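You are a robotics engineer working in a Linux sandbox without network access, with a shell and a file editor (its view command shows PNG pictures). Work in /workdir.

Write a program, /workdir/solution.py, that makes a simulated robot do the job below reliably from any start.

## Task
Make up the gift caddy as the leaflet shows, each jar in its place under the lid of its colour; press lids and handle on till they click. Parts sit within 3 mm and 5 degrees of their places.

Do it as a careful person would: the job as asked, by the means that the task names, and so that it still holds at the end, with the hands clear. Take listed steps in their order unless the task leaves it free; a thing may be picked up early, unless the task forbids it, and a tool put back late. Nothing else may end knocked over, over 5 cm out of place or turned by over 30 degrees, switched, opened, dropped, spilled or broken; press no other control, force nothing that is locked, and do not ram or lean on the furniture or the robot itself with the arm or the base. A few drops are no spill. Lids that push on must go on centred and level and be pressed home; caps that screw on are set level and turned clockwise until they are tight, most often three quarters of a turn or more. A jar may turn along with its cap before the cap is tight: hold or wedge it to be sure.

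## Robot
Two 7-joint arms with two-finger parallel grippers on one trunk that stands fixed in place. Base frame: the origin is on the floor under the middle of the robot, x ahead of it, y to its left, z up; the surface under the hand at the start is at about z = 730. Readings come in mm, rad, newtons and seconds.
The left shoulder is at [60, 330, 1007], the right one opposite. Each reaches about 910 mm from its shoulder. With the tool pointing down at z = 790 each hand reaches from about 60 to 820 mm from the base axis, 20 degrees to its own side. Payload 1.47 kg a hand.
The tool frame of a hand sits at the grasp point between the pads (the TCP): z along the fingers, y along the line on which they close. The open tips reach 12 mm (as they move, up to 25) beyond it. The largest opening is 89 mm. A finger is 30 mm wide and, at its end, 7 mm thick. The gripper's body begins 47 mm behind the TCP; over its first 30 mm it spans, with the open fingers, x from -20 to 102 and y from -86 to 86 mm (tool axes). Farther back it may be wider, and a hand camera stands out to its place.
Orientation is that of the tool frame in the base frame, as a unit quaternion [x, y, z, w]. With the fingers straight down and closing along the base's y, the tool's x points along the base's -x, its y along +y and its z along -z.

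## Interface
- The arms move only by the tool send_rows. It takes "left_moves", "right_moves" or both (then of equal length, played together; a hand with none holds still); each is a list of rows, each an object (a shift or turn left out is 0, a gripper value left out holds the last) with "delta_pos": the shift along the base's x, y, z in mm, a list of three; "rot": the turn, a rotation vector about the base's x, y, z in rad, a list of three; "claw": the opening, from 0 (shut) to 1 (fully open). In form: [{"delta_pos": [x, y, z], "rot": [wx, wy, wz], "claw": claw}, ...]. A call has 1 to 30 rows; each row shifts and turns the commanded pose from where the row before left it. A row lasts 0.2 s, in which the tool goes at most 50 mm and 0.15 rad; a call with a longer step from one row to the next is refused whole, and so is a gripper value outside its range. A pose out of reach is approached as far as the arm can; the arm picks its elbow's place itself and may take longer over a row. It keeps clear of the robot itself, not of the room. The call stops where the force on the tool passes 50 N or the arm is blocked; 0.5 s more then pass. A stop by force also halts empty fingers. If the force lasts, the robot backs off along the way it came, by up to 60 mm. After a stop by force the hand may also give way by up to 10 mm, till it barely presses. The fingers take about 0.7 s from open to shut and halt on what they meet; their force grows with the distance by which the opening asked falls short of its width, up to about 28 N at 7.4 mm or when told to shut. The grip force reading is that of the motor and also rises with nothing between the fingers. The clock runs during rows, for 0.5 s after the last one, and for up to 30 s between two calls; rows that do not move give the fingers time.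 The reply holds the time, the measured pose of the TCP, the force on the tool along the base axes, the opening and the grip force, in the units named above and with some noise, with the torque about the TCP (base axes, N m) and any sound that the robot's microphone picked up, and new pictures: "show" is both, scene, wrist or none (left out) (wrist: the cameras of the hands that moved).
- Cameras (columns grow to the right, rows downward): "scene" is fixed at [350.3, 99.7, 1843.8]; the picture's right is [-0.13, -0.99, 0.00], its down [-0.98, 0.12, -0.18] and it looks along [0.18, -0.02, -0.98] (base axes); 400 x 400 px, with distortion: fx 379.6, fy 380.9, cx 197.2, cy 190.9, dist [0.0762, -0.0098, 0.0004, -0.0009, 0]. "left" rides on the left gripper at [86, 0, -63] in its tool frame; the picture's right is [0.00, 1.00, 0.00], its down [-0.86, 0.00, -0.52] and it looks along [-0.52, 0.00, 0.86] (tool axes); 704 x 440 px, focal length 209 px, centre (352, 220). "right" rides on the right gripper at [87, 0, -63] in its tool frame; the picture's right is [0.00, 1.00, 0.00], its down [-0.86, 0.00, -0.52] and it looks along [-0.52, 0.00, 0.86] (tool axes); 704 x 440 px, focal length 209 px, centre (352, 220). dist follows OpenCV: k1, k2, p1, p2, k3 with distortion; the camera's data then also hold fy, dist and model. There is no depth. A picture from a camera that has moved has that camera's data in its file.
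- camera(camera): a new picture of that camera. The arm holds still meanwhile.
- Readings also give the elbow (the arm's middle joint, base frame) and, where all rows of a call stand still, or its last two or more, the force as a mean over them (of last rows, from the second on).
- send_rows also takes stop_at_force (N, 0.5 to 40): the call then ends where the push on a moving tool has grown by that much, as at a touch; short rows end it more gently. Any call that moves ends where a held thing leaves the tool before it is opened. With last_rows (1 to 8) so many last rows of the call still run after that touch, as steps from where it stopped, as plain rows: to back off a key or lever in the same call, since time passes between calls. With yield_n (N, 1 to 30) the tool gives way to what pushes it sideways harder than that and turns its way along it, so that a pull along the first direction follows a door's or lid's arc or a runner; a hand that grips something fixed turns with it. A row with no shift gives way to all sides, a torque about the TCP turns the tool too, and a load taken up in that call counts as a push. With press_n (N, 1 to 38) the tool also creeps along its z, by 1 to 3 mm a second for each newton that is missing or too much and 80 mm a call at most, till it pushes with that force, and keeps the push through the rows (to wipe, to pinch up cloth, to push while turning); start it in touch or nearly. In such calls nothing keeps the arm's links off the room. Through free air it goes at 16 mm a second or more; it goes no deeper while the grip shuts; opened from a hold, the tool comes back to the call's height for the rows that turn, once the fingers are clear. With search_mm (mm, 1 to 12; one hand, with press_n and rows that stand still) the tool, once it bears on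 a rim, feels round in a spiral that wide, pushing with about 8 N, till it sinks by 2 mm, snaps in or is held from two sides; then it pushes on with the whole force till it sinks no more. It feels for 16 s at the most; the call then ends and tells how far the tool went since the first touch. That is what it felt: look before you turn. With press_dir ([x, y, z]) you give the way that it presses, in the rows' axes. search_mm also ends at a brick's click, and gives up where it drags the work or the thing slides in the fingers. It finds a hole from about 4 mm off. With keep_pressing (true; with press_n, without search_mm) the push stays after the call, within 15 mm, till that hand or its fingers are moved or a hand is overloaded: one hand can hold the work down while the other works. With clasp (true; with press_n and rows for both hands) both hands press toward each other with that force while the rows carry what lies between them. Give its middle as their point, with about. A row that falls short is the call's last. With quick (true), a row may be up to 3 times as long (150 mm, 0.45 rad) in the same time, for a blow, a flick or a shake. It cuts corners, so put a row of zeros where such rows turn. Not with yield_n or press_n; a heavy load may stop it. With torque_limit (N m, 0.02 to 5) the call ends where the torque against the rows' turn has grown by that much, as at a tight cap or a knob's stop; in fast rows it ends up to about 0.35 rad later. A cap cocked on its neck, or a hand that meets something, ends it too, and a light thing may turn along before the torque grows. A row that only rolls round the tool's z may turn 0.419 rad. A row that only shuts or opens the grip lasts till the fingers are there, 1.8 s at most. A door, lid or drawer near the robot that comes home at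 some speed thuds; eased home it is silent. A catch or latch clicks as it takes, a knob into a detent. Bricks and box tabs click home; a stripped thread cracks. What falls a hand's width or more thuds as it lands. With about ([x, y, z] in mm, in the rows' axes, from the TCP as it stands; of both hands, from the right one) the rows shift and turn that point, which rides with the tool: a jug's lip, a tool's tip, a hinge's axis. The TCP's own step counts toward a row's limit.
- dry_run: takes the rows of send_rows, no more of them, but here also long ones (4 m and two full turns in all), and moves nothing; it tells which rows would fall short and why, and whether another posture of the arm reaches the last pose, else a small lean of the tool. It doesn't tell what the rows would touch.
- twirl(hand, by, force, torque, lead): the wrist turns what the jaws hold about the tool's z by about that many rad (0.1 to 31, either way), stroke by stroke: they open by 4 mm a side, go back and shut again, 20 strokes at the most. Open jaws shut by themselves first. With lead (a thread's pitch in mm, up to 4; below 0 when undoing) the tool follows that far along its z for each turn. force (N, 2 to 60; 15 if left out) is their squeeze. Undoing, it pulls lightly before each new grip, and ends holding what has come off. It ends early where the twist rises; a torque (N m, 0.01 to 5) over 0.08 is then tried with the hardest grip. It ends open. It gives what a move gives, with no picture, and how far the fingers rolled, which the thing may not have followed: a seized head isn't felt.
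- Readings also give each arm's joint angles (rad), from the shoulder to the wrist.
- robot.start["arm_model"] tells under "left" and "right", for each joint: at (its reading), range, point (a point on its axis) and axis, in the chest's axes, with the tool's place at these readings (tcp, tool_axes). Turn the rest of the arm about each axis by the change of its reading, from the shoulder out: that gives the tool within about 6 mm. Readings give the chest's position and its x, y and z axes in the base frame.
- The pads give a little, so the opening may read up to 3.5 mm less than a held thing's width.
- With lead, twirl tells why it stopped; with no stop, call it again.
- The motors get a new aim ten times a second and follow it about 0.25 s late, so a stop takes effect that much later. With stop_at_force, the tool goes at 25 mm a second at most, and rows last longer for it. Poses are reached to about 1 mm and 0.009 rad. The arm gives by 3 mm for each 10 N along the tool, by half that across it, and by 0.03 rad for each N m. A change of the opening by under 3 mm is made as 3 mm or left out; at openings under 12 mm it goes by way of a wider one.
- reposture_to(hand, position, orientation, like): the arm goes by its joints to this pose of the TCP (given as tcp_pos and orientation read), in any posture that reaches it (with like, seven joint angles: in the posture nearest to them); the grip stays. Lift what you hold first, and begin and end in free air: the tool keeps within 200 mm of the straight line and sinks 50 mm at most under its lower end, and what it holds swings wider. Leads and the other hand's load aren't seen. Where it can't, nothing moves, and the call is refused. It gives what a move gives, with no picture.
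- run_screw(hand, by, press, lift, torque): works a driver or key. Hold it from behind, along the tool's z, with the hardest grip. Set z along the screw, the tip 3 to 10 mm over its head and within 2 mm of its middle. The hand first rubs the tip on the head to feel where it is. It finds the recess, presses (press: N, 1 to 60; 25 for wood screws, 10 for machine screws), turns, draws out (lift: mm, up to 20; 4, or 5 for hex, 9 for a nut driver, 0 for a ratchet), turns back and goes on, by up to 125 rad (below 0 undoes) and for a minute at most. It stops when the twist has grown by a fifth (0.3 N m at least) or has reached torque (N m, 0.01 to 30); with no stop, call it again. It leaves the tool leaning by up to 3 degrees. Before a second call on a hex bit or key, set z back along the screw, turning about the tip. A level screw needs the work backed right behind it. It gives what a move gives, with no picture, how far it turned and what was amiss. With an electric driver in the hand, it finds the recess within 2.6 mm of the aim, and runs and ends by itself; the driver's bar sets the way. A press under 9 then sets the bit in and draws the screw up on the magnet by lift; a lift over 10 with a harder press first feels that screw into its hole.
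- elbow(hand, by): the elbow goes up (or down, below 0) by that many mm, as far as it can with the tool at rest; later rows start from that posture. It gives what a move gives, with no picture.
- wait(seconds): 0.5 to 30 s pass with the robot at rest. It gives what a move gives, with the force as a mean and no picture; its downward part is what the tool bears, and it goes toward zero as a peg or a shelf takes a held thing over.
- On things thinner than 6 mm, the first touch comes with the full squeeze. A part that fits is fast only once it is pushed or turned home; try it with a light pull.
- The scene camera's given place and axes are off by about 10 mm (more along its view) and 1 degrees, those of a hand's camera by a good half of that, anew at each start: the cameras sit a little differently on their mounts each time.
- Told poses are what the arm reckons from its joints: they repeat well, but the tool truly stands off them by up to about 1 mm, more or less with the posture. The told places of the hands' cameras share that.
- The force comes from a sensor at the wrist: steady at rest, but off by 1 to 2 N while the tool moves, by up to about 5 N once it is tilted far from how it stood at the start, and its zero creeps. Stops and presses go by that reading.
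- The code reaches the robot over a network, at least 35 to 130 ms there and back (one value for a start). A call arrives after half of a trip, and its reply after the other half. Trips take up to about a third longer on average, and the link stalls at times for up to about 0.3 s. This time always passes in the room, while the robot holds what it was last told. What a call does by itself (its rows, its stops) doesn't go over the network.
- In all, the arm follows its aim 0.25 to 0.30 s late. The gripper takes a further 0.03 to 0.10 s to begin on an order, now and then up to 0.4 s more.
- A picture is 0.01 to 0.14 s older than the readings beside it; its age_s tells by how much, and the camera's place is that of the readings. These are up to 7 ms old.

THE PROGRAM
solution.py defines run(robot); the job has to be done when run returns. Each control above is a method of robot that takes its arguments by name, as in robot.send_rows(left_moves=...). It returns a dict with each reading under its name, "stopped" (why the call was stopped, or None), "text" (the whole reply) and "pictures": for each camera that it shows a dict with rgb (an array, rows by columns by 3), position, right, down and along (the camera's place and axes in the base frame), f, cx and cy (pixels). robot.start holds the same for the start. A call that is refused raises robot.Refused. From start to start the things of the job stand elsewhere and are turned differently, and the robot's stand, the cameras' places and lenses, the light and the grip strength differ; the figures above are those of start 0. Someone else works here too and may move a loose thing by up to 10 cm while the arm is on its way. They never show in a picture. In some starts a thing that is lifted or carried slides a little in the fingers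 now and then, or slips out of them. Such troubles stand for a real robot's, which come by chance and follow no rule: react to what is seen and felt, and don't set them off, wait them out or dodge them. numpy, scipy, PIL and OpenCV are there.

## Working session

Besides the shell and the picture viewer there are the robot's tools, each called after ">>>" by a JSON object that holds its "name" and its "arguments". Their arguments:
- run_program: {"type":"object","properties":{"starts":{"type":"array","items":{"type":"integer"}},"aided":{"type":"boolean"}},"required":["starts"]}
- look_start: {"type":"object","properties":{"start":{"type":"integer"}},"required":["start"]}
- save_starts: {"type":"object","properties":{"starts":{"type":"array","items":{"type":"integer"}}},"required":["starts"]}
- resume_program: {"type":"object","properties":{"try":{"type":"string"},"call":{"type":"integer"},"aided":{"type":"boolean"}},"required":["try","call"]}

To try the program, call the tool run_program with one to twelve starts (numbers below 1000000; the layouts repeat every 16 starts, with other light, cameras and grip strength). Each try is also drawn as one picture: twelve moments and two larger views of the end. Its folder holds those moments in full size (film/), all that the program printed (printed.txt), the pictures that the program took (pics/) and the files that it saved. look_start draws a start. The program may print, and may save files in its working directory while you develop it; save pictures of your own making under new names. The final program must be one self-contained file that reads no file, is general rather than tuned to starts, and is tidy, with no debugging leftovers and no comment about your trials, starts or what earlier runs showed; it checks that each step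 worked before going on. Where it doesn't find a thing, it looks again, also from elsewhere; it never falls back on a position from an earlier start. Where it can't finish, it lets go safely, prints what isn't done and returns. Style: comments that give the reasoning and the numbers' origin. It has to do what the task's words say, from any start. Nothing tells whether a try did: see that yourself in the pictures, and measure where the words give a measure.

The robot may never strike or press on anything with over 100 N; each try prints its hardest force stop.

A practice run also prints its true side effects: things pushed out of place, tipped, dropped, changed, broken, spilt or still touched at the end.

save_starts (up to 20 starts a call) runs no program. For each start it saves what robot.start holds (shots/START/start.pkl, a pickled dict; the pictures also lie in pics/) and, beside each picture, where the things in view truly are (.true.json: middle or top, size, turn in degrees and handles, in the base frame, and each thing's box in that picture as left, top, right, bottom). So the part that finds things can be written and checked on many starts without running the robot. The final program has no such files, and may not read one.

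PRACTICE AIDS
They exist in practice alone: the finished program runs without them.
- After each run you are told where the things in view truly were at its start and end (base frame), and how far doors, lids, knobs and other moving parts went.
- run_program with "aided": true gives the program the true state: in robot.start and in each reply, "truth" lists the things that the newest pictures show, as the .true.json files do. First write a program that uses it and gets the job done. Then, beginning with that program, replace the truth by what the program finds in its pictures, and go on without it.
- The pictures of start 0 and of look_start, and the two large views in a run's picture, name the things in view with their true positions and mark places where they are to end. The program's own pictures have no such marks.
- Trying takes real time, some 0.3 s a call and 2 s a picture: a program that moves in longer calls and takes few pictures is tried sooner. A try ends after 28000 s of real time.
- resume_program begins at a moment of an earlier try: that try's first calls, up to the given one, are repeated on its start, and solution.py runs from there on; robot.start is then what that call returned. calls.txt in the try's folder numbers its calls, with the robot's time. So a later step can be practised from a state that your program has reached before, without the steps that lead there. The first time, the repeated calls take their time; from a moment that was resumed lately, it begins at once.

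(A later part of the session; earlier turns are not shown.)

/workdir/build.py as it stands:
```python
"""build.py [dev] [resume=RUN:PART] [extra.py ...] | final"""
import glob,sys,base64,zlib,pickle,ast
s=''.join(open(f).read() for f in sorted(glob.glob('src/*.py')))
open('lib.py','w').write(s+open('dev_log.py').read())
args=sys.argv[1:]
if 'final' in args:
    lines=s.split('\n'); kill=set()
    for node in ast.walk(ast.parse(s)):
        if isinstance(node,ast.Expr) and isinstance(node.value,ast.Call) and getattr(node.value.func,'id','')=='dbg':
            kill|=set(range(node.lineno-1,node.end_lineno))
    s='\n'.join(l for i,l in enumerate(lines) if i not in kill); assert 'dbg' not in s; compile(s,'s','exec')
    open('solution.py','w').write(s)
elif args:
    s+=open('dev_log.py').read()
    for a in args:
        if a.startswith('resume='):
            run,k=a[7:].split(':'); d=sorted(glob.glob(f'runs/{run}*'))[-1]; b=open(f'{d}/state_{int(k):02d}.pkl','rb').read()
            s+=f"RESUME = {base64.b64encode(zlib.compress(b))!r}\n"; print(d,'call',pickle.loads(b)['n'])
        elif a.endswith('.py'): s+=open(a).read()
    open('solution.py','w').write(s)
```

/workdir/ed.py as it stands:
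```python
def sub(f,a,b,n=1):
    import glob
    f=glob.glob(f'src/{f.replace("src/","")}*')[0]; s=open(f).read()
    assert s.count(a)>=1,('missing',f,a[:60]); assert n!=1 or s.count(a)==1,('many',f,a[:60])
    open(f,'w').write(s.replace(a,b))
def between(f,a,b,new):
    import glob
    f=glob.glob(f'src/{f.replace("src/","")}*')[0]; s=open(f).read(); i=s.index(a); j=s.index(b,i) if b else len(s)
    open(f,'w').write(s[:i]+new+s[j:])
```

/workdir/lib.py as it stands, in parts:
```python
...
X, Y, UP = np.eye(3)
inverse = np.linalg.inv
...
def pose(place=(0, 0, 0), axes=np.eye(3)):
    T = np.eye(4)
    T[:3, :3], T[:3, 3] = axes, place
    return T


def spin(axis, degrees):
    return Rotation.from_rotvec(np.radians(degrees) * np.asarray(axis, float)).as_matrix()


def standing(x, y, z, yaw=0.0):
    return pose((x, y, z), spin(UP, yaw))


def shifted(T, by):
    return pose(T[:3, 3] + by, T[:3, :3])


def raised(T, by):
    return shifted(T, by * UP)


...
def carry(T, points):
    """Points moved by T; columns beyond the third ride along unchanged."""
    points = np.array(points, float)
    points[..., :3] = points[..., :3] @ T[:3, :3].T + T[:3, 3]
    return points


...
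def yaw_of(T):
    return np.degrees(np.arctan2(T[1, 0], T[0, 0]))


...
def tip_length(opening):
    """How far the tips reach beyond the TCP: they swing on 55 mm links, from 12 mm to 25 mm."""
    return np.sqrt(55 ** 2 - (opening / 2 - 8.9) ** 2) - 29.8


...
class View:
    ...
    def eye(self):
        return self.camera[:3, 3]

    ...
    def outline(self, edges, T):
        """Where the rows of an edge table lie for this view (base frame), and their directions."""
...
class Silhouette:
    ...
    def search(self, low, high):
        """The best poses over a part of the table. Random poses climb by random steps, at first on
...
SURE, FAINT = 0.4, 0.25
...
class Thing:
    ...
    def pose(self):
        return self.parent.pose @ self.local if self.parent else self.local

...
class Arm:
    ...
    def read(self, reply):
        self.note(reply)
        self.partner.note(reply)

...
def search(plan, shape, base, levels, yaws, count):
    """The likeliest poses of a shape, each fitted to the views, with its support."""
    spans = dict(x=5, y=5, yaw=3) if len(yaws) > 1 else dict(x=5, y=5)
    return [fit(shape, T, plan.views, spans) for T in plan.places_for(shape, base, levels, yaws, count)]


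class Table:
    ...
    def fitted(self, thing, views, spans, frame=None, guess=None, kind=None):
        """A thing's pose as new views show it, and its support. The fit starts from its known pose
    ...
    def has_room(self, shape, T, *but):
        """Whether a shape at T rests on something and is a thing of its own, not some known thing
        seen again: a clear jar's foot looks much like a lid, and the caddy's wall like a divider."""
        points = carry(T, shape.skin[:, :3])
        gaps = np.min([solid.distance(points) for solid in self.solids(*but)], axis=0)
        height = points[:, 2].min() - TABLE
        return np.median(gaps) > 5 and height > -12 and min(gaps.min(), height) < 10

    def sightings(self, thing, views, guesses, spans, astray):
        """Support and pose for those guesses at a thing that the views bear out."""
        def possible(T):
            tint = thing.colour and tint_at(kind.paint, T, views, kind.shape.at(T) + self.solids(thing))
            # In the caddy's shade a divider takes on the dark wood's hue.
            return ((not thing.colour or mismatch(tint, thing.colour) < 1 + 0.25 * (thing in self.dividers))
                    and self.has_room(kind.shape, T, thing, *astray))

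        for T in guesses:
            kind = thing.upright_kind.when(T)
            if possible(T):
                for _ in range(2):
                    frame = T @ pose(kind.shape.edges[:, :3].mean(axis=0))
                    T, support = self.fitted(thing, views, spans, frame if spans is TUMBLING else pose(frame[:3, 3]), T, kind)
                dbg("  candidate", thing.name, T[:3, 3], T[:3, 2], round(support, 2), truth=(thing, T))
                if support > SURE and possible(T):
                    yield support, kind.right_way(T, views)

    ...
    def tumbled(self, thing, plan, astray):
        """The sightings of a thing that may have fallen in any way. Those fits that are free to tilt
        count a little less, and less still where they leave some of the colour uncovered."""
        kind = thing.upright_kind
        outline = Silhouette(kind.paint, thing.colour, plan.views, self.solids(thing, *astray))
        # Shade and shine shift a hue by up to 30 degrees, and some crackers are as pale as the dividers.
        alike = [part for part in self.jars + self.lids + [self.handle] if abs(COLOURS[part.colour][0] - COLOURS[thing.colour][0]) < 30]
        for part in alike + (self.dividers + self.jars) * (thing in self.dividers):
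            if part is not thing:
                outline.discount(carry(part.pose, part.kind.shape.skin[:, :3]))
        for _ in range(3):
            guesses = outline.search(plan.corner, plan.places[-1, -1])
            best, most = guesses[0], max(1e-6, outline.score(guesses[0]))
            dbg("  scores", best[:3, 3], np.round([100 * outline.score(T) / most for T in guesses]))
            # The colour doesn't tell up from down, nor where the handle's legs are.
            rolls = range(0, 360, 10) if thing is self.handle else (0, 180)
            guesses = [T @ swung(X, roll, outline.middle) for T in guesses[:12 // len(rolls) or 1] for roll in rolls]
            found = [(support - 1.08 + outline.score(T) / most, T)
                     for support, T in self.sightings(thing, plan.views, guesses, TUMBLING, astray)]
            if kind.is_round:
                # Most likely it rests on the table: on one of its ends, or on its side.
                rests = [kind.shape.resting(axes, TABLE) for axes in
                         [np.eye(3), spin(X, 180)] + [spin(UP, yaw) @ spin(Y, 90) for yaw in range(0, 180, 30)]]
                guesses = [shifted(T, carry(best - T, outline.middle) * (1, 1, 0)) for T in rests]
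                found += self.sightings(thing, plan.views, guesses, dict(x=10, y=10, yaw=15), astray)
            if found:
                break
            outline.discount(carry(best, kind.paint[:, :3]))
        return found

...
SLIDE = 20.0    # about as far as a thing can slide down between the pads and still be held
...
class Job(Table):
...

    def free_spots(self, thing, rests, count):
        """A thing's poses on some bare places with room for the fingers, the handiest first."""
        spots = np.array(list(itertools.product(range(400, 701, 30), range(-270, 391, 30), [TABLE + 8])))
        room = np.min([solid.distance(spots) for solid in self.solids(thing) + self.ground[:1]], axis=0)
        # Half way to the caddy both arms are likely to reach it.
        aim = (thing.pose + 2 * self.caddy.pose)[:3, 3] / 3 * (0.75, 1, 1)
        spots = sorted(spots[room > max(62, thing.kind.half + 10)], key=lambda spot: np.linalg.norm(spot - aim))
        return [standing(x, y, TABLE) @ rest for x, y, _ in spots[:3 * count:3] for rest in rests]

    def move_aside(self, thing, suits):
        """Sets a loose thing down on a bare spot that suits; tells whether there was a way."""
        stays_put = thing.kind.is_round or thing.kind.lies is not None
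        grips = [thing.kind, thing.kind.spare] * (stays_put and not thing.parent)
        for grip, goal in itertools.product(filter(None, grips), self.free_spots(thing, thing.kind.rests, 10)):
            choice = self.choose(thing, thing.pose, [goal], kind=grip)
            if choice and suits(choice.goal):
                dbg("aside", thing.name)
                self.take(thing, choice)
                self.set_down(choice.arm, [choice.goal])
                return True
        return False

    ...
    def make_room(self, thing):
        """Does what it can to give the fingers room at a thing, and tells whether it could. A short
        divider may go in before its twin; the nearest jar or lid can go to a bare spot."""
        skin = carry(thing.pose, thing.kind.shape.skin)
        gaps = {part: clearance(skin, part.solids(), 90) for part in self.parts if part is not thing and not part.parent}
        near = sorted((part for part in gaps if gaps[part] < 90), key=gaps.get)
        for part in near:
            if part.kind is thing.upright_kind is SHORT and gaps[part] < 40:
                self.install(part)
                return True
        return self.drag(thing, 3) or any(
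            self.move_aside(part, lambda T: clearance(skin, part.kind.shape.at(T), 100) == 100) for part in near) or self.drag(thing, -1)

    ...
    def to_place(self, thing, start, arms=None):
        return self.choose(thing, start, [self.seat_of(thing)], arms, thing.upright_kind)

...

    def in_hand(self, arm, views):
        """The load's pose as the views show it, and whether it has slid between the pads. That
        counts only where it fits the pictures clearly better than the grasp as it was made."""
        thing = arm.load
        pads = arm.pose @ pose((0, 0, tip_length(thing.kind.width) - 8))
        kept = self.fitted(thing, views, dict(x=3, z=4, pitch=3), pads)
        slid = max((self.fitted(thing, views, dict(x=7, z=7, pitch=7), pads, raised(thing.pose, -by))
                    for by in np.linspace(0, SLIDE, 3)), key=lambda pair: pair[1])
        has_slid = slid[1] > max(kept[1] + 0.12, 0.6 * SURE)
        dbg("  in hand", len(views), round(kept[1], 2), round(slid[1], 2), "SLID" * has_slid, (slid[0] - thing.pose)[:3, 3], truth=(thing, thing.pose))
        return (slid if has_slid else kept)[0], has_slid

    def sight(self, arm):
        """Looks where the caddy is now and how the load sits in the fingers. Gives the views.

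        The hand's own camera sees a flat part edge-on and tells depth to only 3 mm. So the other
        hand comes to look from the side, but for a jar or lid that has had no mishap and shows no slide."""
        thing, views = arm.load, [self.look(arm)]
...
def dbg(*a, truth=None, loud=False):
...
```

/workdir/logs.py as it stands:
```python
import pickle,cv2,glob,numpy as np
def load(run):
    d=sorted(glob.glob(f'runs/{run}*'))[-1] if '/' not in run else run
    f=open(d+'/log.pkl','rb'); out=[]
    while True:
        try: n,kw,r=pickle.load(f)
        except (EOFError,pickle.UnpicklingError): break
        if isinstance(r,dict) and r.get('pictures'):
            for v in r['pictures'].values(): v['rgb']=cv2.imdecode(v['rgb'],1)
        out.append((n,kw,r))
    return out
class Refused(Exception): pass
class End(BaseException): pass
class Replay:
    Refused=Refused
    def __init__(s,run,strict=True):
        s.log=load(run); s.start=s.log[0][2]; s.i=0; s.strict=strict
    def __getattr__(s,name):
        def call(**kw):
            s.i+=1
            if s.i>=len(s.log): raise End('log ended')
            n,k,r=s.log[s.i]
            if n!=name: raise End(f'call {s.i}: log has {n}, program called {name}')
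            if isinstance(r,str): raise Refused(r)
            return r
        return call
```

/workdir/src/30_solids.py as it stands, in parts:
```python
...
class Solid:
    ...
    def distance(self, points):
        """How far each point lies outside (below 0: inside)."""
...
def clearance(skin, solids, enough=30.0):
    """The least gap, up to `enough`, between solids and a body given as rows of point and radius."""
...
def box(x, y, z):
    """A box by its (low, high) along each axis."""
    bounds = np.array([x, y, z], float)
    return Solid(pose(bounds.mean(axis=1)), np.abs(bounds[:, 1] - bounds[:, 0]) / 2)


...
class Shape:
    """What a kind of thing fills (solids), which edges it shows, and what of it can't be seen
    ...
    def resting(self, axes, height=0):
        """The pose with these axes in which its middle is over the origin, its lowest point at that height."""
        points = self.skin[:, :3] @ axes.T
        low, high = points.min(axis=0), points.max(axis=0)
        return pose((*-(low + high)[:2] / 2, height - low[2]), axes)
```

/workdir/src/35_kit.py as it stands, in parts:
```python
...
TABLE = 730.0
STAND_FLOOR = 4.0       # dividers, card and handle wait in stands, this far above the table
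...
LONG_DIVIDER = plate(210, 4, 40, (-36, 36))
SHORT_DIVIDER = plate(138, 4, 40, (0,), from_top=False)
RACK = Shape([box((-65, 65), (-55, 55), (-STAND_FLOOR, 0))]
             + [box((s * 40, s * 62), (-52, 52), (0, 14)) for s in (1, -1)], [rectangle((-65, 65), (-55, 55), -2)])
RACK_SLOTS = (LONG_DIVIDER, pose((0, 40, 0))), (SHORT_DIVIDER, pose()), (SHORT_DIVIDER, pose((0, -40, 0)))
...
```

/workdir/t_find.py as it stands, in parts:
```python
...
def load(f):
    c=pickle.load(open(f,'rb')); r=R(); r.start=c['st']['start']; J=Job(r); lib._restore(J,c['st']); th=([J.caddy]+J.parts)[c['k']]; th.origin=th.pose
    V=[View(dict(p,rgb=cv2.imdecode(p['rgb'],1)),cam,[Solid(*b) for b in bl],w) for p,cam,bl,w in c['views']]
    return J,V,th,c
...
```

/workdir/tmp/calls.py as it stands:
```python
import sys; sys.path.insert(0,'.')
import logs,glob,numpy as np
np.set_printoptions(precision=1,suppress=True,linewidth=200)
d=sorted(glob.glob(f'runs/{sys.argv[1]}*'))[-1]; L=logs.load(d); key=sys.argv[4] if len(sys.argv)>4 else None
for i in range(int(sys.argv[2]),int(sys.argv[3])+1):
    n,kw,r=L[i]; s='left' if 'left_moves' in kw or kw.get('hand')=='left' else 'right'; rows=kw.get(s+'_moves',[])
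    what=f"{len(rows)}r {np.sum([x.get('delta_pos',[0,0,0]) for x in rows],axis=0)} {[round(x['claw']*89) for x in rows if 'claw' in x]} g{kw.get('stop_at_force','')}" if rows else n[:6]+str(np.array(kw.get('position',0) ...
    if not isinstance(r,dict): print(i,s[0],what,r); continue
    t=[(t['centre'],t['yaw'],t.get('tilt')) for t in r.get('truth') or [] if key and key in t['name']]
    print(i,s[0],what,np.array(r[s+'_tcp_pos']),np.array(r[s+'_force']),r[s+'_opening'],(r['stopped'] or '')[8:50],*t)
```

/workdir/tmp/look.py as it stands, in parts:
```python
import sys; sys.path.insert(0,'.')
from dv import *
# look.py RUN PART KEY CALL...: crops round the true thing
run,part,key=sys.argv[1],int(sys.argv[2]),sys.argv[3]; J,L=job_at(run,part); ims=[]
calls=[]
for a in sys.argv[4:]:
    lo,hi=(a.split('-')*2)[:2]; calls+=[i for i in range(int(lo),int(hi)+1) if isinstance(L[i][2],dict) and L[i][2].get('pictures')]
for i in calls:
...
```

```bash
cd /workdir && python tl.py 029 | cut -c1-700; for s in 16 17 20 23 27 30; do echo $s $(grep RESULT runs/029_start$s/dbg.txt | cut -c11-60 | tr '\n' ';'); done
```

```text
029_start16 
  42:SLIP long divider; F62(604,80); 49:aside pink j; 59:aside green ; 71:drag; F61(604,127); 95:fingers missed long divider; 103:fingers missed long divider; 107:long divider moved; F9(620,126); 117:aside yellow; 127:drag; F9(622,174)
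  175:SLIP first short divider; F0(550,81)
  213:SLIP second short divider; F7(510,72)
  252:SLIP handle; F92(587,-239) | 304 t699 cpu 145
029_start17 
  41:SLIP long divider; F88(595,87)
  95:SLIP first short divider; F90(564,65)
  146:SLIP second short divider; F88(532,80)
  207:SLIP handle; F89(558,-281); 220:aside yellow; 230:no hand can set handle upright; FAIL! | 232 t541 cpu 104
029_start20 
  41:SLIP long divider; F1(591,35)
  80:SLIP first short divider; F65(562,24); 89:drag; F123(592,18); 102:drag; F96(602,2); 115:drag; F95(602,-33); 129:drag; F100(602,-70); 144:drag; F90(602,-112)
  206:SLIP second short divider; F87(522,43)
  262:SLIP handle; F95(712,-341) | 317 t802 cpu 181
029_start23 
  42:SLIP long divider; 48:REFUSED repo; F81(595,88)ERR4; 82:long divider doesn't go into its slot; 92:long divider doesn't go into its slot; 102:long divider doesn't go into its slot; 112:long divider doesn't go into its slot; 122:long divider doesn't go into its slot; 127:slid; 132:long divider doesn't go into its slot; 142:long divider doesn't go into its slot; 152:long divider doesn't go into its slot; 162:long divider doesn't go into its slot; FAIL! |     if t and t is _now[0] and not o and len(rows) > 5 and t.name not i                                                                        TypeError: 'NoneType' object is not subscriptable
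029_start27 
  55:SLIP long divider; F88(593,129)
  156:SLIP first short divider; F0(551,132)
  170:SLIP first short divider; F103(601,192); 185:drag; F118(598,199); 208:drag; F119(596,208); 230:drag; F118(596,217); 251:aside red ja
  310:SLIP second short divider; F0(510,131)
  348:SLIP handle; F0(660,-240) | 379 t956 cpu 229
029_start30 
  42:SLIP long divider; F81(591,81)ERR10; 109:fingers missed long divider; 125:fingers missed long divider; 141:fingers missed long divider; 157:fingers missed long divider; 173:fingers missed long divider; 189:fingers missed long divider
  234:SLIP first short divider; F80(553,71)ERR6; 243:aside green ; 247:green lid moved; F0(394,83); 262:aside green ; 272:no hand can take second short divider to its place; FAIL!; 273:no hand can take second short divider to its place; FAIL!
  283:SLIP handle; F90(564,-264); 298:drag; F90(554,-234); 310:aside yellow; 320:aside orange; 330:aside red li; 340:aside handle | 394 t959 cpu 239
16 RESULT ok long divider;RESULT ok first short divider;RESULT ok second short divider;RESULT ok handle;
17 RESULT ok long divider;RESULT ok first short divider;RESULT ok second short divider;RESULT FAIL handle no hand can set the handle upri;
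20 RESULT ok long divider;RESULT ok first short divider;RESULT ok second short divider;RESULT ok handle;
23 RESULT FAIL long divider the long divider doesn't ;
27 RESULT ok long divider;RESULT ok first short divider;RESULT ok second short divider;RESULT ok handle;
30 RESULT ok long divider;RESULT FAIL first short divider no hand can take t;RESULT FAIL second short divider no hand can take ;RESULT ok handle;
```

```bash
cd /workdir && awk '$1>=42 && $1<=93' runs/029_start23/dbg.txt | grep -v -E "scores|merits" | cut -c1-170 | head -60; awk '$1>=158' runs/029_start23/dbg.txt | cut -c1-150; python tmp/calls.py 029_start23 160 172 'long div' | cut -c1-200
```

```text
 42   102    DROPPED long divider 3 28.8
 42   102 TROUBLE the long divider slipped out of the fingers
 42   102 find again long divider
 48   112    REFUSED reposture_to it found no way there; nothing moved
 50   119   candidate long divider [ 556.    89.2  763.2] [ 1.   0.  -0.3] 0.46  ERR [  1.4   4.2  10.2]
 50   119   candidate long divider [ 595.2   89.   749.5] [-1.  -0.   0.2] 0.65  ERR [ 1.6  2.1  5.7]
 50   119   candidate long divider [ 556.1   87.6  760.3] [ 1.   0.  -0.2] 0.52  ERR [ 1.6  2.5  7.8]
 50   119   candidate long divider [ 595.2   89.1  750.3] [-1.  -0.   0.2] 0.62  ERR [ 1.6  2.3  6.2]
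 50   119   candidate long divider [ 555.9   86.6  755.1] [ 1.   0.  -0.1] 0.66  ERR [ 1.7  1.4  4.2]
 50   119   candidate long divider [ 595.4   88.1  749.4] [-1.  -0.   0.2] 0.68  ERR [ 1.7  1.3  4.5]
 50   119   candidate long divider [ 556.    87.6  760.7] [ 1.   0.  -0.2] 0.5  ERR [ 1.5  2.5  8.2]
 50   119   candidate long divider [ 594.9   89.4  751.5] [-1.  -0.   0.2] 0.51  ERR [ 1.5  2.5  8.5]
 50   119   candidate long divider [ 556.1   87.9  762. ] [ 1.   0.  -0.2] 0.47  ERR [ 1.5  2.6  9.1]
 50   119   candidate long divider [ 595.2   88.4  749.2] [-1.  -0.   0.2] 0.65  ERR [ 1.7  1.5  5.4]
 50   119   candidate long divider [ 556.1   87.6  758.8] [ 1.   0.  -0.2] 0.56  ERR [ 1.6  2.5  6.5]
 50   119   candidate long divider [ 595.1   88.3  750.4] [-1.  -0.   0.2] 0.59  ERR [ 1.6  1.4  6.8]
 50   119 found long divider 81 [ 595.   88.  749.]  ERR [ 1.7  1.3  4.5]
 50   119 long divider: right cost 18.0 tilt 36 x -9 yaw 0 -> 84 [-0.3 -0.   0.9  2.1 -0.6  0.6  1. ]
 50   119 long divider: left cost 14.0 tilt 12 x -1 yaw 0 -> -96 [ 0.7  0.4 -0.   1.5 -0.1  1.2  0.7]
 50   119 long divider: right cost 29.7 tilt 5 x -88 yaw 92 -> -30 [ 0.8  1.  -0.   0.9 -0.1  1.1 -0.8]
 55   141   fit long divider: 0.63 [-0.9  4.7  0. ] [ 0.   0.  -0.3]  ERR [ 0.8  6.2  4.5]
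 57   146   gripped 40.0 [ 0.4  0.  -6.7] [ 0.  -0.2  0.7]
 59   154 long divider: left cost 13.2 tilt 12 x -1 yaw -30 -> -96 [ 0.6  0.3 -0.   1.5 -0.   1.1  0.1]
 62   159   fit long divider: 0.55 [-1.5  2.  -1.9] [-7.   6.3 -1.8]  ERR [ 4.3 -3.1 -1.6]
 62   159 long divider: left cost 13.0 tilt 12 x -1 yaw -31 -> -96 [ 0.6  0.3  0.   1.5  0.1  1.1  0. ]
 67   168   fit long divider: 0.80 [ 4.1 -0.5  0. ] [ 0.  -0.   1.2]  ERR [ 8.4 -3.7 -1.6]
 69   172   gripped 4.5 [ 0.2 -0.   0.1] [-0.7 -1.2  0.4]
 77   189   in hand 2 0.56 0.66  [ 0.6  6.3  0.9]  ERR [-0.1 -8.3 -1.4]
 77   189   held  ERR [ 0.  -6.7 -0.5]
 77   189   fit caddy: 0.45 [-0.3  0.3  0. ] [ 0.   0.   0.1]  ERR [-0.1  0.4  0. ]
 79   194   entered True [ 2.6 -0.1 42.3] [-0.1  0.   3.3]
 80   196   flush [-1.4  0.8 37.8] [-0.2 -1.2  3.4] False
 81   198   level [-1.6 -0.4 31.7] [-0.4 -0.5  2.5] False
 82   201   lowered [  0.1   1.5  15.8] [ 0.   0.1  1.2] True
 82   201 TROUBLE the long divider doesn't go into its slot
 87   208   in hand 2 0.24 0.36  [ 0.3  3.4 -9.4]  ERR [ 0.6 -5.  -5.1]
 87   208   held  ERR [ 0.7 -3.3 -6.8]
 87   208   fit caddy: 0.44 [ 0.3  0.3  0. ] [ 0.   0.   0.1]  ERR [ 0.2  0.6  0. ]
 89   213   entered True [ 2.4 -0.1 39.2] [ 0.5  0.1 -0.1]
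 90   214   flush [-2.6 -0.4 37.8] [ 0.6  0.  -0.2] False
 91   217   level [-0.6  0.4 33.7] [ 0.2  0.1 -0.2] False
 92   220   lowered [ 1.5 -0.8 13.3] [ 0.2  0.3  0.2] True
 92   220 TROUBLE the long divider doesn't go into its slot
159   356   entered True [ 2.7 -0.1 38.7] [ 0.5 -0.5  0. ]
160   357   flush [-3.1  0.2 38.3] [ 0.4 -0.3  0.1] False
161   360   level [ 0.3 -0.6 33.3] [ 0.4 -0.6  0.1] False
162   363   lowered [ 0.7  0.8  8.4] [ 0.3 -0.5  0.5] True
162   363 TROUBLE the long divider doesn't go into its slot
162   363 RESULT FAIL long divider the long divider doesn't go into its slot
164   372 first short divider: right cost 19.1 tilt 36 x -35 yaw 90 -> -6 [ 0.4  0.5  0.2  1.9  0.9  0.6 -1.8]
167   378   fit first short divider: 0.61 [-4.9  3.7  0. ] [ 0.   0.   0.2]  ERR [-2.3  3.6  0. ]
169   382   gripped 4.0 [ 0.3 -0.   1.7] [ 4.7  0.9  0.2]
170   383    [heard] thud
160 l 3r [ 0.8  5.3 -0.2] [] g6 [704.8  87.8 811.3] [2.1 0.1 0. ] 4.0  ([704.0, 88.0, 805.0], 84.0, 7)
161 l 11r [-0.7 -3.3 -5.2] [] g6 [703.5  84.6 806.4] [ 2.1 -0.2  0. ] 4.0  ([703.0, 85.0, 800.0], 84.0, 9)
162 l 12r [  0.6  -0.1 -34.8] [] g8 [704.6  85.1 781.5] [ 2.  -0.1  0.4] 4.0 in row 12 (left hand): the force on the to ([704.0, 86.0, 776.0], 84.0, 11)
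163 l 22r [-354.6  234.9  198.5] [] g [348.4 319.3 980.9] [0.1 0.5 0. ] 4.0  ([345.0, 319.0, 976.0], 180.0, 32)
164 r repost[ 350. -320.  980.] [ 350.1 -319.9  979.9] [-0.4 -0.4 -0.4] 88.5  ([345.0, 319.0, 976.0], 180.0, 32)
165 r 1r [0 0 0] [28] g [ 350.3 -320.   980. ] [-0.3 -0.5 -0.3] 28.5  ([345.0, 319.0, 976.0], 180.0, 32)
166 r repost[550.5  45.  827.9] [550.6  45.4 827.4] [ 0. -1. -1.] 28.5  ([345.0, 319.0, 976.0], 180.0, 32)
167 r 2r [0 0 0] [] g [550.6  45.1 827.8] [ 0.  -1.  -1.2] 28.5  ([345.0, 319.0, 976.0], 180.0, 32)
168 r 10r [ -4.9   3.6 -44.9] [] g4 [545.6  48.1 782.6] [-0.2 -0.6 -1.2] 28.5  ([345.0, 319.0, 976.0], 180.0, 32)
169 r 1r [0 0 0] [0] g [549.   47.4 784. ] [ 4.7 -0.1 -1. ] 4.0  ([345.0, 319.0, 976.0], 180.0, 32)
170 l 1r [0 0 0] [20] g [348.9 319.3 980.6] [-0.2  0.4  0.2] 20.0  ([287.0, 321.0, 750.0], 179.0, 16)
171 l 7r [-73.6   2.5  19.8] [] g [ 274.8  322.4 1000.5] [-0.2  0.4  0.3] 20.0  ([287.0, 338.0, 732.0], 178.0, 90)
172 l repost[350. 320. 980.] [350.1 320.4 980.1] [-0.1  0.2  0.1] 20.0  ([287.0, 338.0, 732.0], 178.0, 90)
```

```bash
cd /workdir && python tmp/look.py 029_start23 0 'long div' 43-80 | cut -c1-160
```

```text
45 {'centre': [574.0, 86.0, 748.0], 'size': [210.0, 4.0, 40.0], 'yaw': -88.0, 'tilt': 90, 'foot_top_z': [746.0, 750.0]}
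47 {'centre': [574.0, 86.0, 748.0], 'size': [210.0, 4.0, 40.0], 'yaw': -88.0, 'tilt': 90, 'foot_top_z': [746.0, 750.0]}
50 {'centre': [574.0, 86.0, 748.0], 'size': [210.0, 4.0, 40.0], 'yaw': -88.0, 'tilt': 90, 'foot_top_z': [746.0, 750.0]}
55 {'centre': [574.0, 86.0, 748.0], 'size': [210.0, 4.0, 40.0], 'yaw': -88.0, 'tilt': 90, 'foot_top_z': [746.0, 750.0]}
60 {'centre': [557.0, -32.0, 959.0], 'size': [210.0, 4.0, 40.0], 'yaw': 149.0, 'tilt': 9, 'foot_top_z': [939.0, 979.0]}
62 {'centre': [557.0, -32.0, 959.0], 'size': [210.0, 4.0, 40.0], 'yaw': 149.0, 'tilt': 9, 'foot_top_z': [939.0, 979.0]}
67 {'centre': [557.0, -32.0, 959.0], 'size': [210.0, 4.0, 40.0], 'yaw': 149.0, 'tilt': 9, 'foot_top_z': [939.0, 979.0]}
74 {'centre': [704.0, 91.0, 825.0], 'size': [210.0, 4.0, 40.0], 'yaw': 84.0, 'tilt': 1, 'foot_top_z': [802.0, 847.0]}
77 {'centre': [704.0, 91.0, 825.0], 'size': [210.0, 4.0, 40.0], 'yaw': 84.0, 'tilt': 1, 'foot_top_z': [802.0, 847.0]}
```

View /workdir/v/a.png

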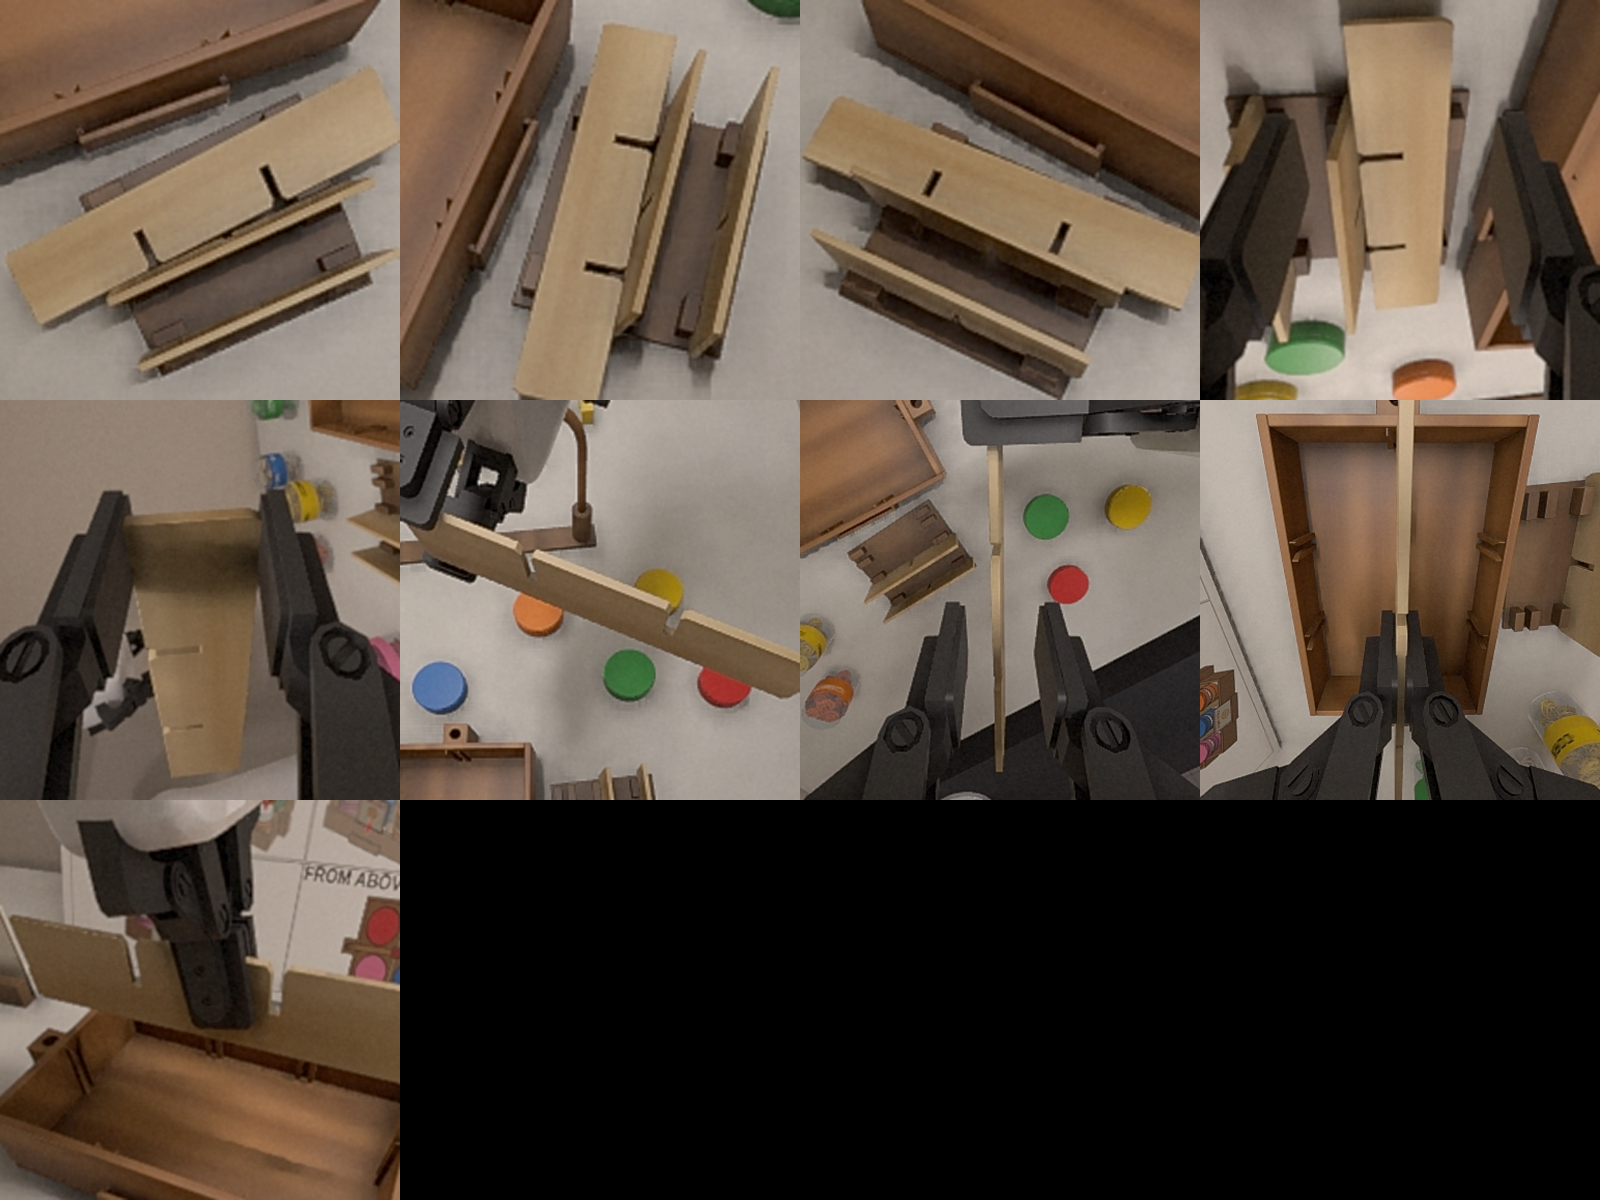

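```bash
cd /workdir && sed -n '/^def fit/,$p' src/50_vision.py; sed -n '/^class Shape/,$p' src/30_solids.py
```

```text
def fit(shape, T, views, spans, others=()):
    """Lays a shape's edges on the pictures' edges. spans tells, by freedom in the shape's own
    frame, how far the pose may be off. Gives the pose and its support: the share of the edges
    in view that the pictures bear out, 0 if too little is in view."""
    freedom, spans = list(spans), np.array(list(spans.values()), float)
    strengths, slopes = edge_profiles(shape, T, views, freedom, others, 2)
    if len(slopes) < 12:
        return T, 0.0
    width = min(40, int(np.percentile(np.abs(slopes) @ spans, 90)) + 2)
    amounts = best_on_grid(*edge_profiles(shape, T, views, freedom, others, width), spans)
    for tolerance in (1.0, 0.7, 0.5, 0.5):
        strengths, slopes = edge_profiles(shape, T @ nudge(freedom, amounts), views, freedom, others, 3)
        if len(slopes) < 12:
            return T, 0.0
        offsets, trust = nearest_peaks(strengths)
        weights = trust / (1 + (offsets / tolerance) ** 2) ** 2
        # A freedom that the pictures hardly show stays near the guess.
        hold = 4 / spans ** 2
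        normal = slopes.T @ (slopes * weights[:, None]) + np.diag(hold)
        amounts = amounts + np.linalg.solve(normal, slopes.T @ (weights * offsets) - hold * amounts)
    return T @ nudge(freedom, amounts), float(np.mean(trust * (np.abs(offsets) < 0.8)))
class Shape:
    """What a kind of thing fills (solids), which edges it shows, and what of it can't be seen
    through (all of it, unless told), in its own frame."""

    def __init__(self, solids, edges, opaque=None):
        self.solids, self.edges, self.opaque = solids, np.vstack(edges), opaque or solids

    def skin(self):
        """Rows of a point on its surface and a radius of 0."""
        return np.pad(np.vstack([solid.skin(12) for solid in self.solids]), ((0, 0), (0, 1)))

    def middle(self):
        return self.skin[:, :3].mean(axis=0)

    def __add__(self, other):
        return Shape(self.solids + other.solids, [self.edges, other.edges])

    def moved(self, T):
        edges = np.c_[carry(T, self.edges[:, :3]), self.edges[:, 3:6] @ T[:3, :3].T, self.edges[:, 6]]
        return Shape(self.at(T), [edges], [solid.placed(T) for solid in self.opaque])

    def at(self, T):
        return [solid.placed(T) for solid in self.solids]

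    def resting(self, axes, height=0):
        """The pose with these axes in which its middle is over the origin, its lowest point at that height."""
        points = self.skin[:, :3] @ axes.T
        low, high = points.min(axis=0), points.max(axis=0)
        return pose((*-(low + high)[:2] / 2, height - low[2]), axes)
```

```bash
cd /workdir && awk '$1>=42 && $1<=128' runs/029_start30/dbg.txt | grep -v -E "scores|merits|candidate|cost" | cut -c1-150 | head -40; python tmp/calls.py 029_start30 104 109 'long div' | cut -c1-200;  awk '$1>=234 && $1<=273' runs/029_start30/dbg.txt | grep -E "found|TROUBLE|aside" | cut -c1-150; python tmp/calls.py 029_start30 233 234 'short div' | cut -c1-200; awk '$1>=60 && $1<=140' runs/029_start16/dbg.txt | grep -E "found|TROUBLE|aside|no grip|fit long|drag" | cut -c1-150
```

```text
 42    99    DROPPED long divider 3 28.9
 42    99 TROUBLE the long divider slipped out of the fingers
 42    99 find again long divider
 91   252 found long divider 81 [ 591.   81.  755.]  ERR [-3.1  3.1 10.1]
 95   270   fit long divider: 0.55 [-0.4 -5.5  0. ] [ 0.   0.   0.6]  ERR [-3.5 -2.6 10.1]
 97   274   gripped 40.3 [-0.9  0.  -6.6] [-0.1 -0.1 -0.2]
102   288   fit long divider: 0.28 [ 5.1 -2.  -1.9] [ 8.7  0.6  3.9]  ERR [ 0.6  5.2  0.3]
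107   296   fit long divider: 0.21 [ 4.  -2.7  0. ] [-0.   0.   2.1]  ERR [-0.9  7.6  2.6]
108   299   no grip 28.1 stopped in row 8 (right hand): the force on the tool changed by as much as was asked; the commanded pose now lies on the row'
109   299 TROUBLE the fingers missed the long divider
118   314   fit long divider: 0.27 [ 1.  -4.7 -0.5] [ 5.6  4.8  0.1]  ERR [-2.3  3.   1.8]
123   323   fit long divider: 0.21 [ 3.4 -3.   0. ] [-0.   0.   2.2]  ERR [-1.5  6.8  2.5]
124   325   no grip 27.7 stopped in row 7 (right hand): the force on the tool changed by as much as was asked; the commanded pose now lies on the row'
125   326 TROUBLE the fingers missed the long divider
104 r 2r [ 0.  0. 15.] [] g [ 574.8 -112.4 1033.2] [ 0.3  0.1 -0.1] 28.1  ([565.0, 29.0, 956.0], 33.0, 8)
105 r repost[ 548.8   32.9 1032.8] [ 548.8   32.9 1032.5] [ 0.2  0.  -0.1] 28.1  ([565.0, 29.0, 956.0], 33.0, 8)
106 r 2r [ -0.  -0. -11.] [] g [ 548.9   33.2 1021.9] [ 0.1  0.1 -0.3] 28.1  ([565.0, 29.0, 956.0], 33.0, 8)
107 r 2r [0 0 0] [] g [ 548.8   33.2 1021.8] [ 0.1  0.1 -0.2] 28.1  ([565.0, 29.0, 956.0], 33.0, 8)
108 r 10r [ -0.   -0.4 -45.3] [] g4 [ 549.2   32.7 1001. ] [ 0.2 -0.2  0.6] 28.1 in row 8 (right hand): the force on the to ([565.0, 29.0, 954.0], 33.0, 9)
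109 r 1r [-0.4  0.5 20.8] [] g [ 548.5   32.7 1020.6] [ 0.1 -0.1  0. ] 28.1  ([565.0, 30.0, 953.0], 33.0, 9)
234   514 TROUBLE the first short divider slipped out of the fingers
243   532 found first short divider 80 [ 553.   71.  750.]  ERR [-1.8 -0.1  6. ]
243   532 aside green lid
247   570 TROUBLE the green lid has been moved
262   609 found green lid 0 [ 394.   83.  730.]  ERR [-0.4  0.2  0. ]
262   609 aside green lid
272   659 TROUBLE no hand can take the second short divider to its place
273   665 TROUBLE no hand can take the second short divider to its place
233 l 6r [39.2 12.3 75. ] [29] g [589.3 117.9 869.2] [-0.2  0.1  0. ] 28.9  ([510.0, 80.0, 754.0], -90.0, 0) ([535.0, 71.0, 748.0], -88.0, 90)
234 l 2r [0 0 0] [] g [589.  118.  869.1] [0.  0.  0.2] 28.9  ([510.0, 80.0, 754.0], -90.0, 0) ([535.0, 71.0, 748.0], -88.0, 90)
 71   175   drag left [ 622.1   70.1  772.5] [  0.  50.   0.] 0 -90
 87   208 found long divider 61 [ 604.  127.  737.]  ERR [-1.1 -0.2  3.3]
 91   222   fit long divider: 0.68 [ 2.  0.  0.] [-0.  -0.   0.5]  ERR [ 0.9 -0.   3.3]
 93   227   no grip 4.0 None [ 0.1  0.3  3.8]
 95   230 TROUBLE the fingers missed the long divider
 99   235   fit long divider: 0.41 [ 1.9  1.1  0. ] [-0.   0.   0.1]  ERR [ 1.8  2.1 -3.7]
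101   239   no grip 4.0 None [-0.1  0.3  3.4]
103   241 TROUBLE the fingers missed the long divider
107   246   fit long divider: 0.38 [ 0.2  4.4  0. ] [ 0.  0. -0.]  ERR [-0.1  6.5 -3.7]
107   246 TROUBLE the long divider has been moved
117   266 found long divider 9 [ 620.  126.  732.]  ERR [-2.6  0.1  1.4]
117   266 aside yellow jar
127   297   drag left [ 623.4  116.1  788.4] [-0.3 50.   0. ] 0 0
```

```bash
cd /workdir && python - <<'E'
import glob,re,numpy as np
rows=[]
for f in sorted(glob.glob('runs/02[2-9]*/dbg.txt')):
    L=open(f).read().split('\n'); name=''
    for l in L:
        m=re.match(r'\s*\d+\s+\d+ (.*?): (left|right) cost',l)
        if m: name=m.group(1)
        m=re.search(r'in hand 2 ([\d.]+) ([\d.]+) (SLID)? ?\[(.*?)\](  ERR \[(.*?)\])?',l)
        if m and ('divider' in name or 'card' in name) and m.group(6):
            k,s=float(m.group(1)),float(m.group(2)); d=np.array(m.group(4).split(),float); e=np.array(m.group(6).split(),float)
            rows.append((s-k,f[5:16],name,k,s,np.linalg.norm(e),np.linalg.norm(e+d)))
rows.sort(); print(len(rows))
for r in rows:
    if r[0]>0.025 or r[5]>3: print(f'{r[0]:.2f} {r[1]} {r[2]} {r[3]} {r[4]} before {r[5]:.1f} wide {r[6]:.1f}')
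E
```

```text
142
-0.02 022_start17 long divider 0.63 0.61 before 3.5 wide 2.6
0.00 022_start25 long divider 0.67 0.67 before 5.0 wide 0.8
0.00 028_start18 second short divider 0.69 0.69 before 3.2 wide 3.3
0.00 029_start23 long divider 0.35 0.35 before 11.6 wide 11.4
0.01 024_start22 second short divider 0.7 0.71 before 3.1 wide 2.1
0.02 029_start23 long divider 0.32 0.34 before 9.9 wide 10.6
0.03 027_start23 first short divider 0.68 0.71 before 1.4 wide 2.8
0.03 024_start22 long divider 0.71 0.74 before 0.8 wide 2.5
0.04 026_start33 first short divider 0.73 0.77 before 0.8 wide 0.5
0.05 022_start17 card 0.64 0.69 before 0.9 wide 1.7
0.06 022_start29 card 0.76 0.82 before 1.6 wide 0.9
0.06 023_start25 first short divider 0.68 0.74 before 3.3 wide 0.8
0.07 029_start23 long divider 0.29 0.36 before 7.7 wide 16.1
0.07 029_start23 long divider 0.32 0.39 before 12.1 wide 4.5
0.08 029_start23 long divider 0.35 0.43 before 7.7 wide 5.7
0.09 029_start23 long divider 0.31 0.4 before 13.2 wide 4.4
0.10 029_start23 long divider 0.56 0.66 before 8.4 wide 2.1
0.12 029_start23 long divider 0.24 0.36 before 7.2 wide 14.6
0.15 029_start23 long divider 0.27 0.42 before 12.6 wide 5.4
0.18 024_start19 first short divider 0.5 0.68 before 3.1 wide 1.1
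0.43 024_start19 long divider 0.32 0.75 before 16.0 wide 1.0
0.45 022_start29 second short divider 0.35 0.8 before 10.6 wide 1.4
0.48 022_start25 second short divider 0.3 0.78 before 12.1 wide 0.4
```

```bash
cd /workdir && export OMP_NUM_THREADS=1; timeout 300 python mkcases.py 029 2>&1 | tail -3; cat > tmp/e7.py <<'E'
from ed import *
sub('35','''RACK = Shape([box((-65, 65), (-55, 55), (-STAND_FLOOR, 0))]
             + [box((s * 40, s * 62), (-52, 52), (0, 14)) for s in (1, -1)]''','''RACK_POSTS = 12.0
RACK = Shape([box((-65, 65), (-55, 55), (-STAND_FLOOR, 0))]
             + [box((s * 40, s * 62), (-52, 52), (0, RACK_POSTS)) for s in (1, -1)]''')
between('75','            if kind.is_round:\n                # Most likely','            if found:\n                break','''            # Most likely it rests squarely, on one of its ends or sides: on the table, or across the rack.
            if kind.is_round:
                turns, levels = [np.eye(3), spin(X, 180)] + [spin(UP, yaw) @ spin(Y, 90) for yaw in range(0, 180, 30)], [0]
            else:
                turns = [spin(UP, yaw_of(best)) @ spin(X, roll) for roll in range(0, 360, 90)]
                levels = [0, STAND_FLOOR + RACK_POSTS] * (thing in self.dividers)
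            rests = [kind.shape.resting(axes, TABLE + level) for axes in turns for level in levels]
            guesses = [shifted(T, carry(best - T, outline.middle) * (1, 1, 0)) for T in rests]
            found += self.sightings(thing, plan.views, guesses, dict(x=10, y=10, yaw=15 if kind.is_round else 3), astray)
''')
sub('75','''        return np.median(gaps) > 5 and height''','''        # What is thin may lie flat on something.
        apart = np.median(gaps) > 5 or T[2, 1] ** 2 > 0.9 and np.median(gaps) > 1 and shape in (LONG_DIVIDER, SHORT_DIVIDER)
        return apart and height''') if 0 else None
between('90','    def free_spots','    def move_aside','''    def free_spots(self, thing, rests, count):
        """A thing's poses on some bare places with room for the fingers, the handiest first."""
        spots = np.array(list(itertools.product(range(400, 701, 30), range(-270, 391, 30), [TABLE + 8])))
        solids, skin = self.solids(thing) + self.ground[:1], thing.kind.shape.skin
        room = np.min([solid.distance(spots) for solid in solids], axis=0)
        # Half way to the caddy both arms are likely to reach it.
        aim = (thing.pose + 2 * self.caddy.pose)[:3, 3] / 3 * (0.75, 1, 1)
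        poses = ([standing(x, y, TABLE) @ rest for rest in rests]
                 for x, y, _ in sorted(spots[room > 62], key=lambda spot: np.linalg.norm(spot - aim)))
        fitting = ([T for T in group if thing.upright_kind.is_round or clearance(carry(T, skin), solids) > 20] for group in poses)
        return sum(itertools.islice(filter(None, fitting), 0, 3 * count, 3), [])

''')
sub('90','''and gaps[part] < 40:''','''and gaps[part] < 40 and self.to_place(part, part.pose):''')
between('90','    def in_hand','    def sight','''    def in_hand(self, arm, views):
        """The load's pose as the views show it, and whether it has slid between the pads. That
        counts only where it fits the pictures clearly better than the grasp as it was made."""
        thing, is_round = arm.load, arm.load.kind.is_round
        pads = arm.pose @ pose((0, 0, tip_length(thing.kind.width) - 8))
        kept = self.fitted(thing, views, dict(x=3, z=4, pitch=3), pads)
        guesses = [raised(thing.pose, -by) for by in np.linspace(0, SLIDE, 3)]
        if arm.mishaps and not is_round:
            # What has caught on something may also have been pushed along or turned.
            guesses += [pads @ pose(x * X, spin(Y, pitch)) @ inverse(pads) @ thing.pose
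                        for x, pitch in itertools.product((-12, 0, 12), repeat=2)]
        slid = max((self.fitted(thing, views, dict(x=7, z=7, pitch=7), pads, T) for T in guesses), key=lambda pair: pair[1])
        has_slid = slid[1] > max(kept[1] + (0.12 if is_round else 0.04), 0.6 * SURE)
        dbg("  in hand", len(views), round(kept[1], 2), round(slid[1], 2), "SLID" * has_slid, (slid[0] - thing.pose)[:3, 3], truth=(thing, thing.pose))
        return (slid if has_slid else kept)[0], has_slid

''')
E
grep -n "def clearance" -A14 src/30_solids.py; grep -n "^RACK" -A2 src/35_kit.py; (timeout 500 python t_find.py 0 _ divider -a -0 > tmp/o1.txt & timeout 500 python t_find.py 0 _ divider -a -1 > tmp/o2.txt; wait); cat tmp/o1.txt tmp/o2.txt | sort -u > tmp/base.txt; grep -c . tmp/base.txt; grep -E "BAD|good" tmp/base.txt
```

```text
no truth 029_start27 348 handle
no truth 029_start30 283 handle
no truth 029_start30 303 handle
69:def clearance(skin, solids, enough=30.0):
70-    """The least gap, up to `enough`, between solids and a body given as rows of point and radius."""
71-    points, radii = skin[:, :3], skin[:, 3]
72-    middle = points.mean(axis=0)
73-    extent = (np.linalg.norm(points - middle, axis=1) + radii).max() + enough
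74-    near = [solid for solid in solids if np.linalg.norm(solid.T[:3, 3] - middle) < extent + solid.reach]
75-    return min([(solid.distance(points) - radii).min() for solid in near] + [enough])
76-
77-
78-def box(x, y, z):
79-    """A box by its (low, high) along each axis."""
80-    bounds = np.array([x, y, z], float)
81-    return Solid(pose(bounds.mean(axis=1)), np.abs(bounds[:, 1] - bounds[:, 0]) / 2)
82-
83-
32:RACK = Shape([box((-65, 65), (-55, 55), (-STAND_FLOOR, 0))]
33-             + [box((s * 40, s * 62), (-52, 52), (0, 14)) for s in (1, -1)], [rectangle((-65, 65), (-55, 55), -2)])
34:RACK_SLOTS = (LONG_DIVIDER, pose((0, 40, 0))), (SHORT_DIVIDER, pose()), (SHORT_DIVIDER, pose((0, -40, 0)))
35-CARD = plate(70, 3, 68)                         # printed on its -y face
36-CARD_STAND = block((-30, 30), (-12, 12), (-STAND_FLOOR, 14.5))
92
027_19_120 first short divider (553, 84, 761) 7 m 0.44 e 85 tilt 41 4s BAD 154
027_19_120 first short divider (553, 84, 761) 7 m 0.44 e 85 tilt 41 5s BAD 154
028_18_080 long divider (575, 33, 748) 90 m 0.55 e 5 tilt 77 10s BAD 55
028_19_051 long divider (626, 84, 750) 0 m 0.16 e 244 tilt 77 8s BAD 296
028_19_128 first short divider (533, 77, 748) 90 m 0.34 e 7 tilt 77 8s BAD 70
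029_16_117 long divider (626, 126, 750) 0 m 0.53 e 3 tilt 9 8s BAD 86
029_16_143 long divider (627, 173, 750) 0 m 0.55 e 3 tilt 9 8s BAD 90
029_16_143 long divider (627, 173, 750) 0 m 0.55 e 3 tilt 9 9s BAD 90
029_23_050 long divider (574, 86, 748) 90 m 0.51 e 6 tilt 79 8s BAD 58
029_27_062 long divider (573, 128, 748) 90 m 0.28 e 12 tilt 78 7s BAD 69
029_27_062 long divider (573, 128, 748) 90 m 0.28 e 12 tilt 78 8s BAD 69
029_30_049 long divider (574, 78, 748) 90 m 0.43 e 7 tilt 82 7s BAD 60
029_30_243 first short divider (535, 71, 748) 90 m 0.40 e 7 tilt 79 6s BAD 78
029_30_243 first short divider (535, 71, 748) 90 m 0.40 e 7 tilt 79 7s BAD 78
good 52
```

```bash
cd /workdir && export OMP_NUM_THREADS=1; PYTHONPATH=. python tmp/e7.py && python build.py && (timeout 560 python t_find.py _start divider -a -0 > tmp/o1.txt & timeout 560 python t_find.py _start divider -a -1 > tmp/o2.txt; wait); cat tmp/o1.txt tmp/o2.txt | sort -u > tmp/new.txt; grep -c . tmp/new.txt; grep -E "BAD|good" tmp/new.txt; awk '{for(i=1;i<=NF;i++) if($i=="m") printf "%s ",$(i+1)}' tmp/new.txt
```

```text
64
027_19_120 first short divider (553, 84, 761) 7 m 0.45 e 97 tilt 90 5s BAD 166
028_19_051 long divider (626, 84, 750) 0 m 0.54 e 13 tilt 90 5s BAD 72
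028_19_128 first short divider (533, 77, 748) 90 m 0.34 e 7 tilt 77 9s BAD 70
029_27_200 first short divider (616, 198, 741) 119 m 0.65 e 9 tilt 90 11s BAD 89
029_30_243 first short divider (535, 71, 748) 90 m 0.40 e 7 tilt 79 10s BAD 78
good 27
good 30
0.73 0.72 0.80 0.86 0.68 0.73 0.45 0.57 0.66 0.84 0.59 0.80 0.74 0.58 0.67 0.79 0.67 0.83 0.82 0.73 0.79 0.79 0.76 0.76 0.54 0.34 0.71 0.79 0.85 0.79 0.82 0.69 0.84 0.63 0.76 0.69 0.69 0.82 0.78 0.75 0.72 0.58 0.66 0.79 0.59 0.66 0.55 0.64 0.56 0.56 0.76 0.75 0.84 0.79 0.80 0.68 0.65 0.68 0.69 0.71 0.84 0.40 
```

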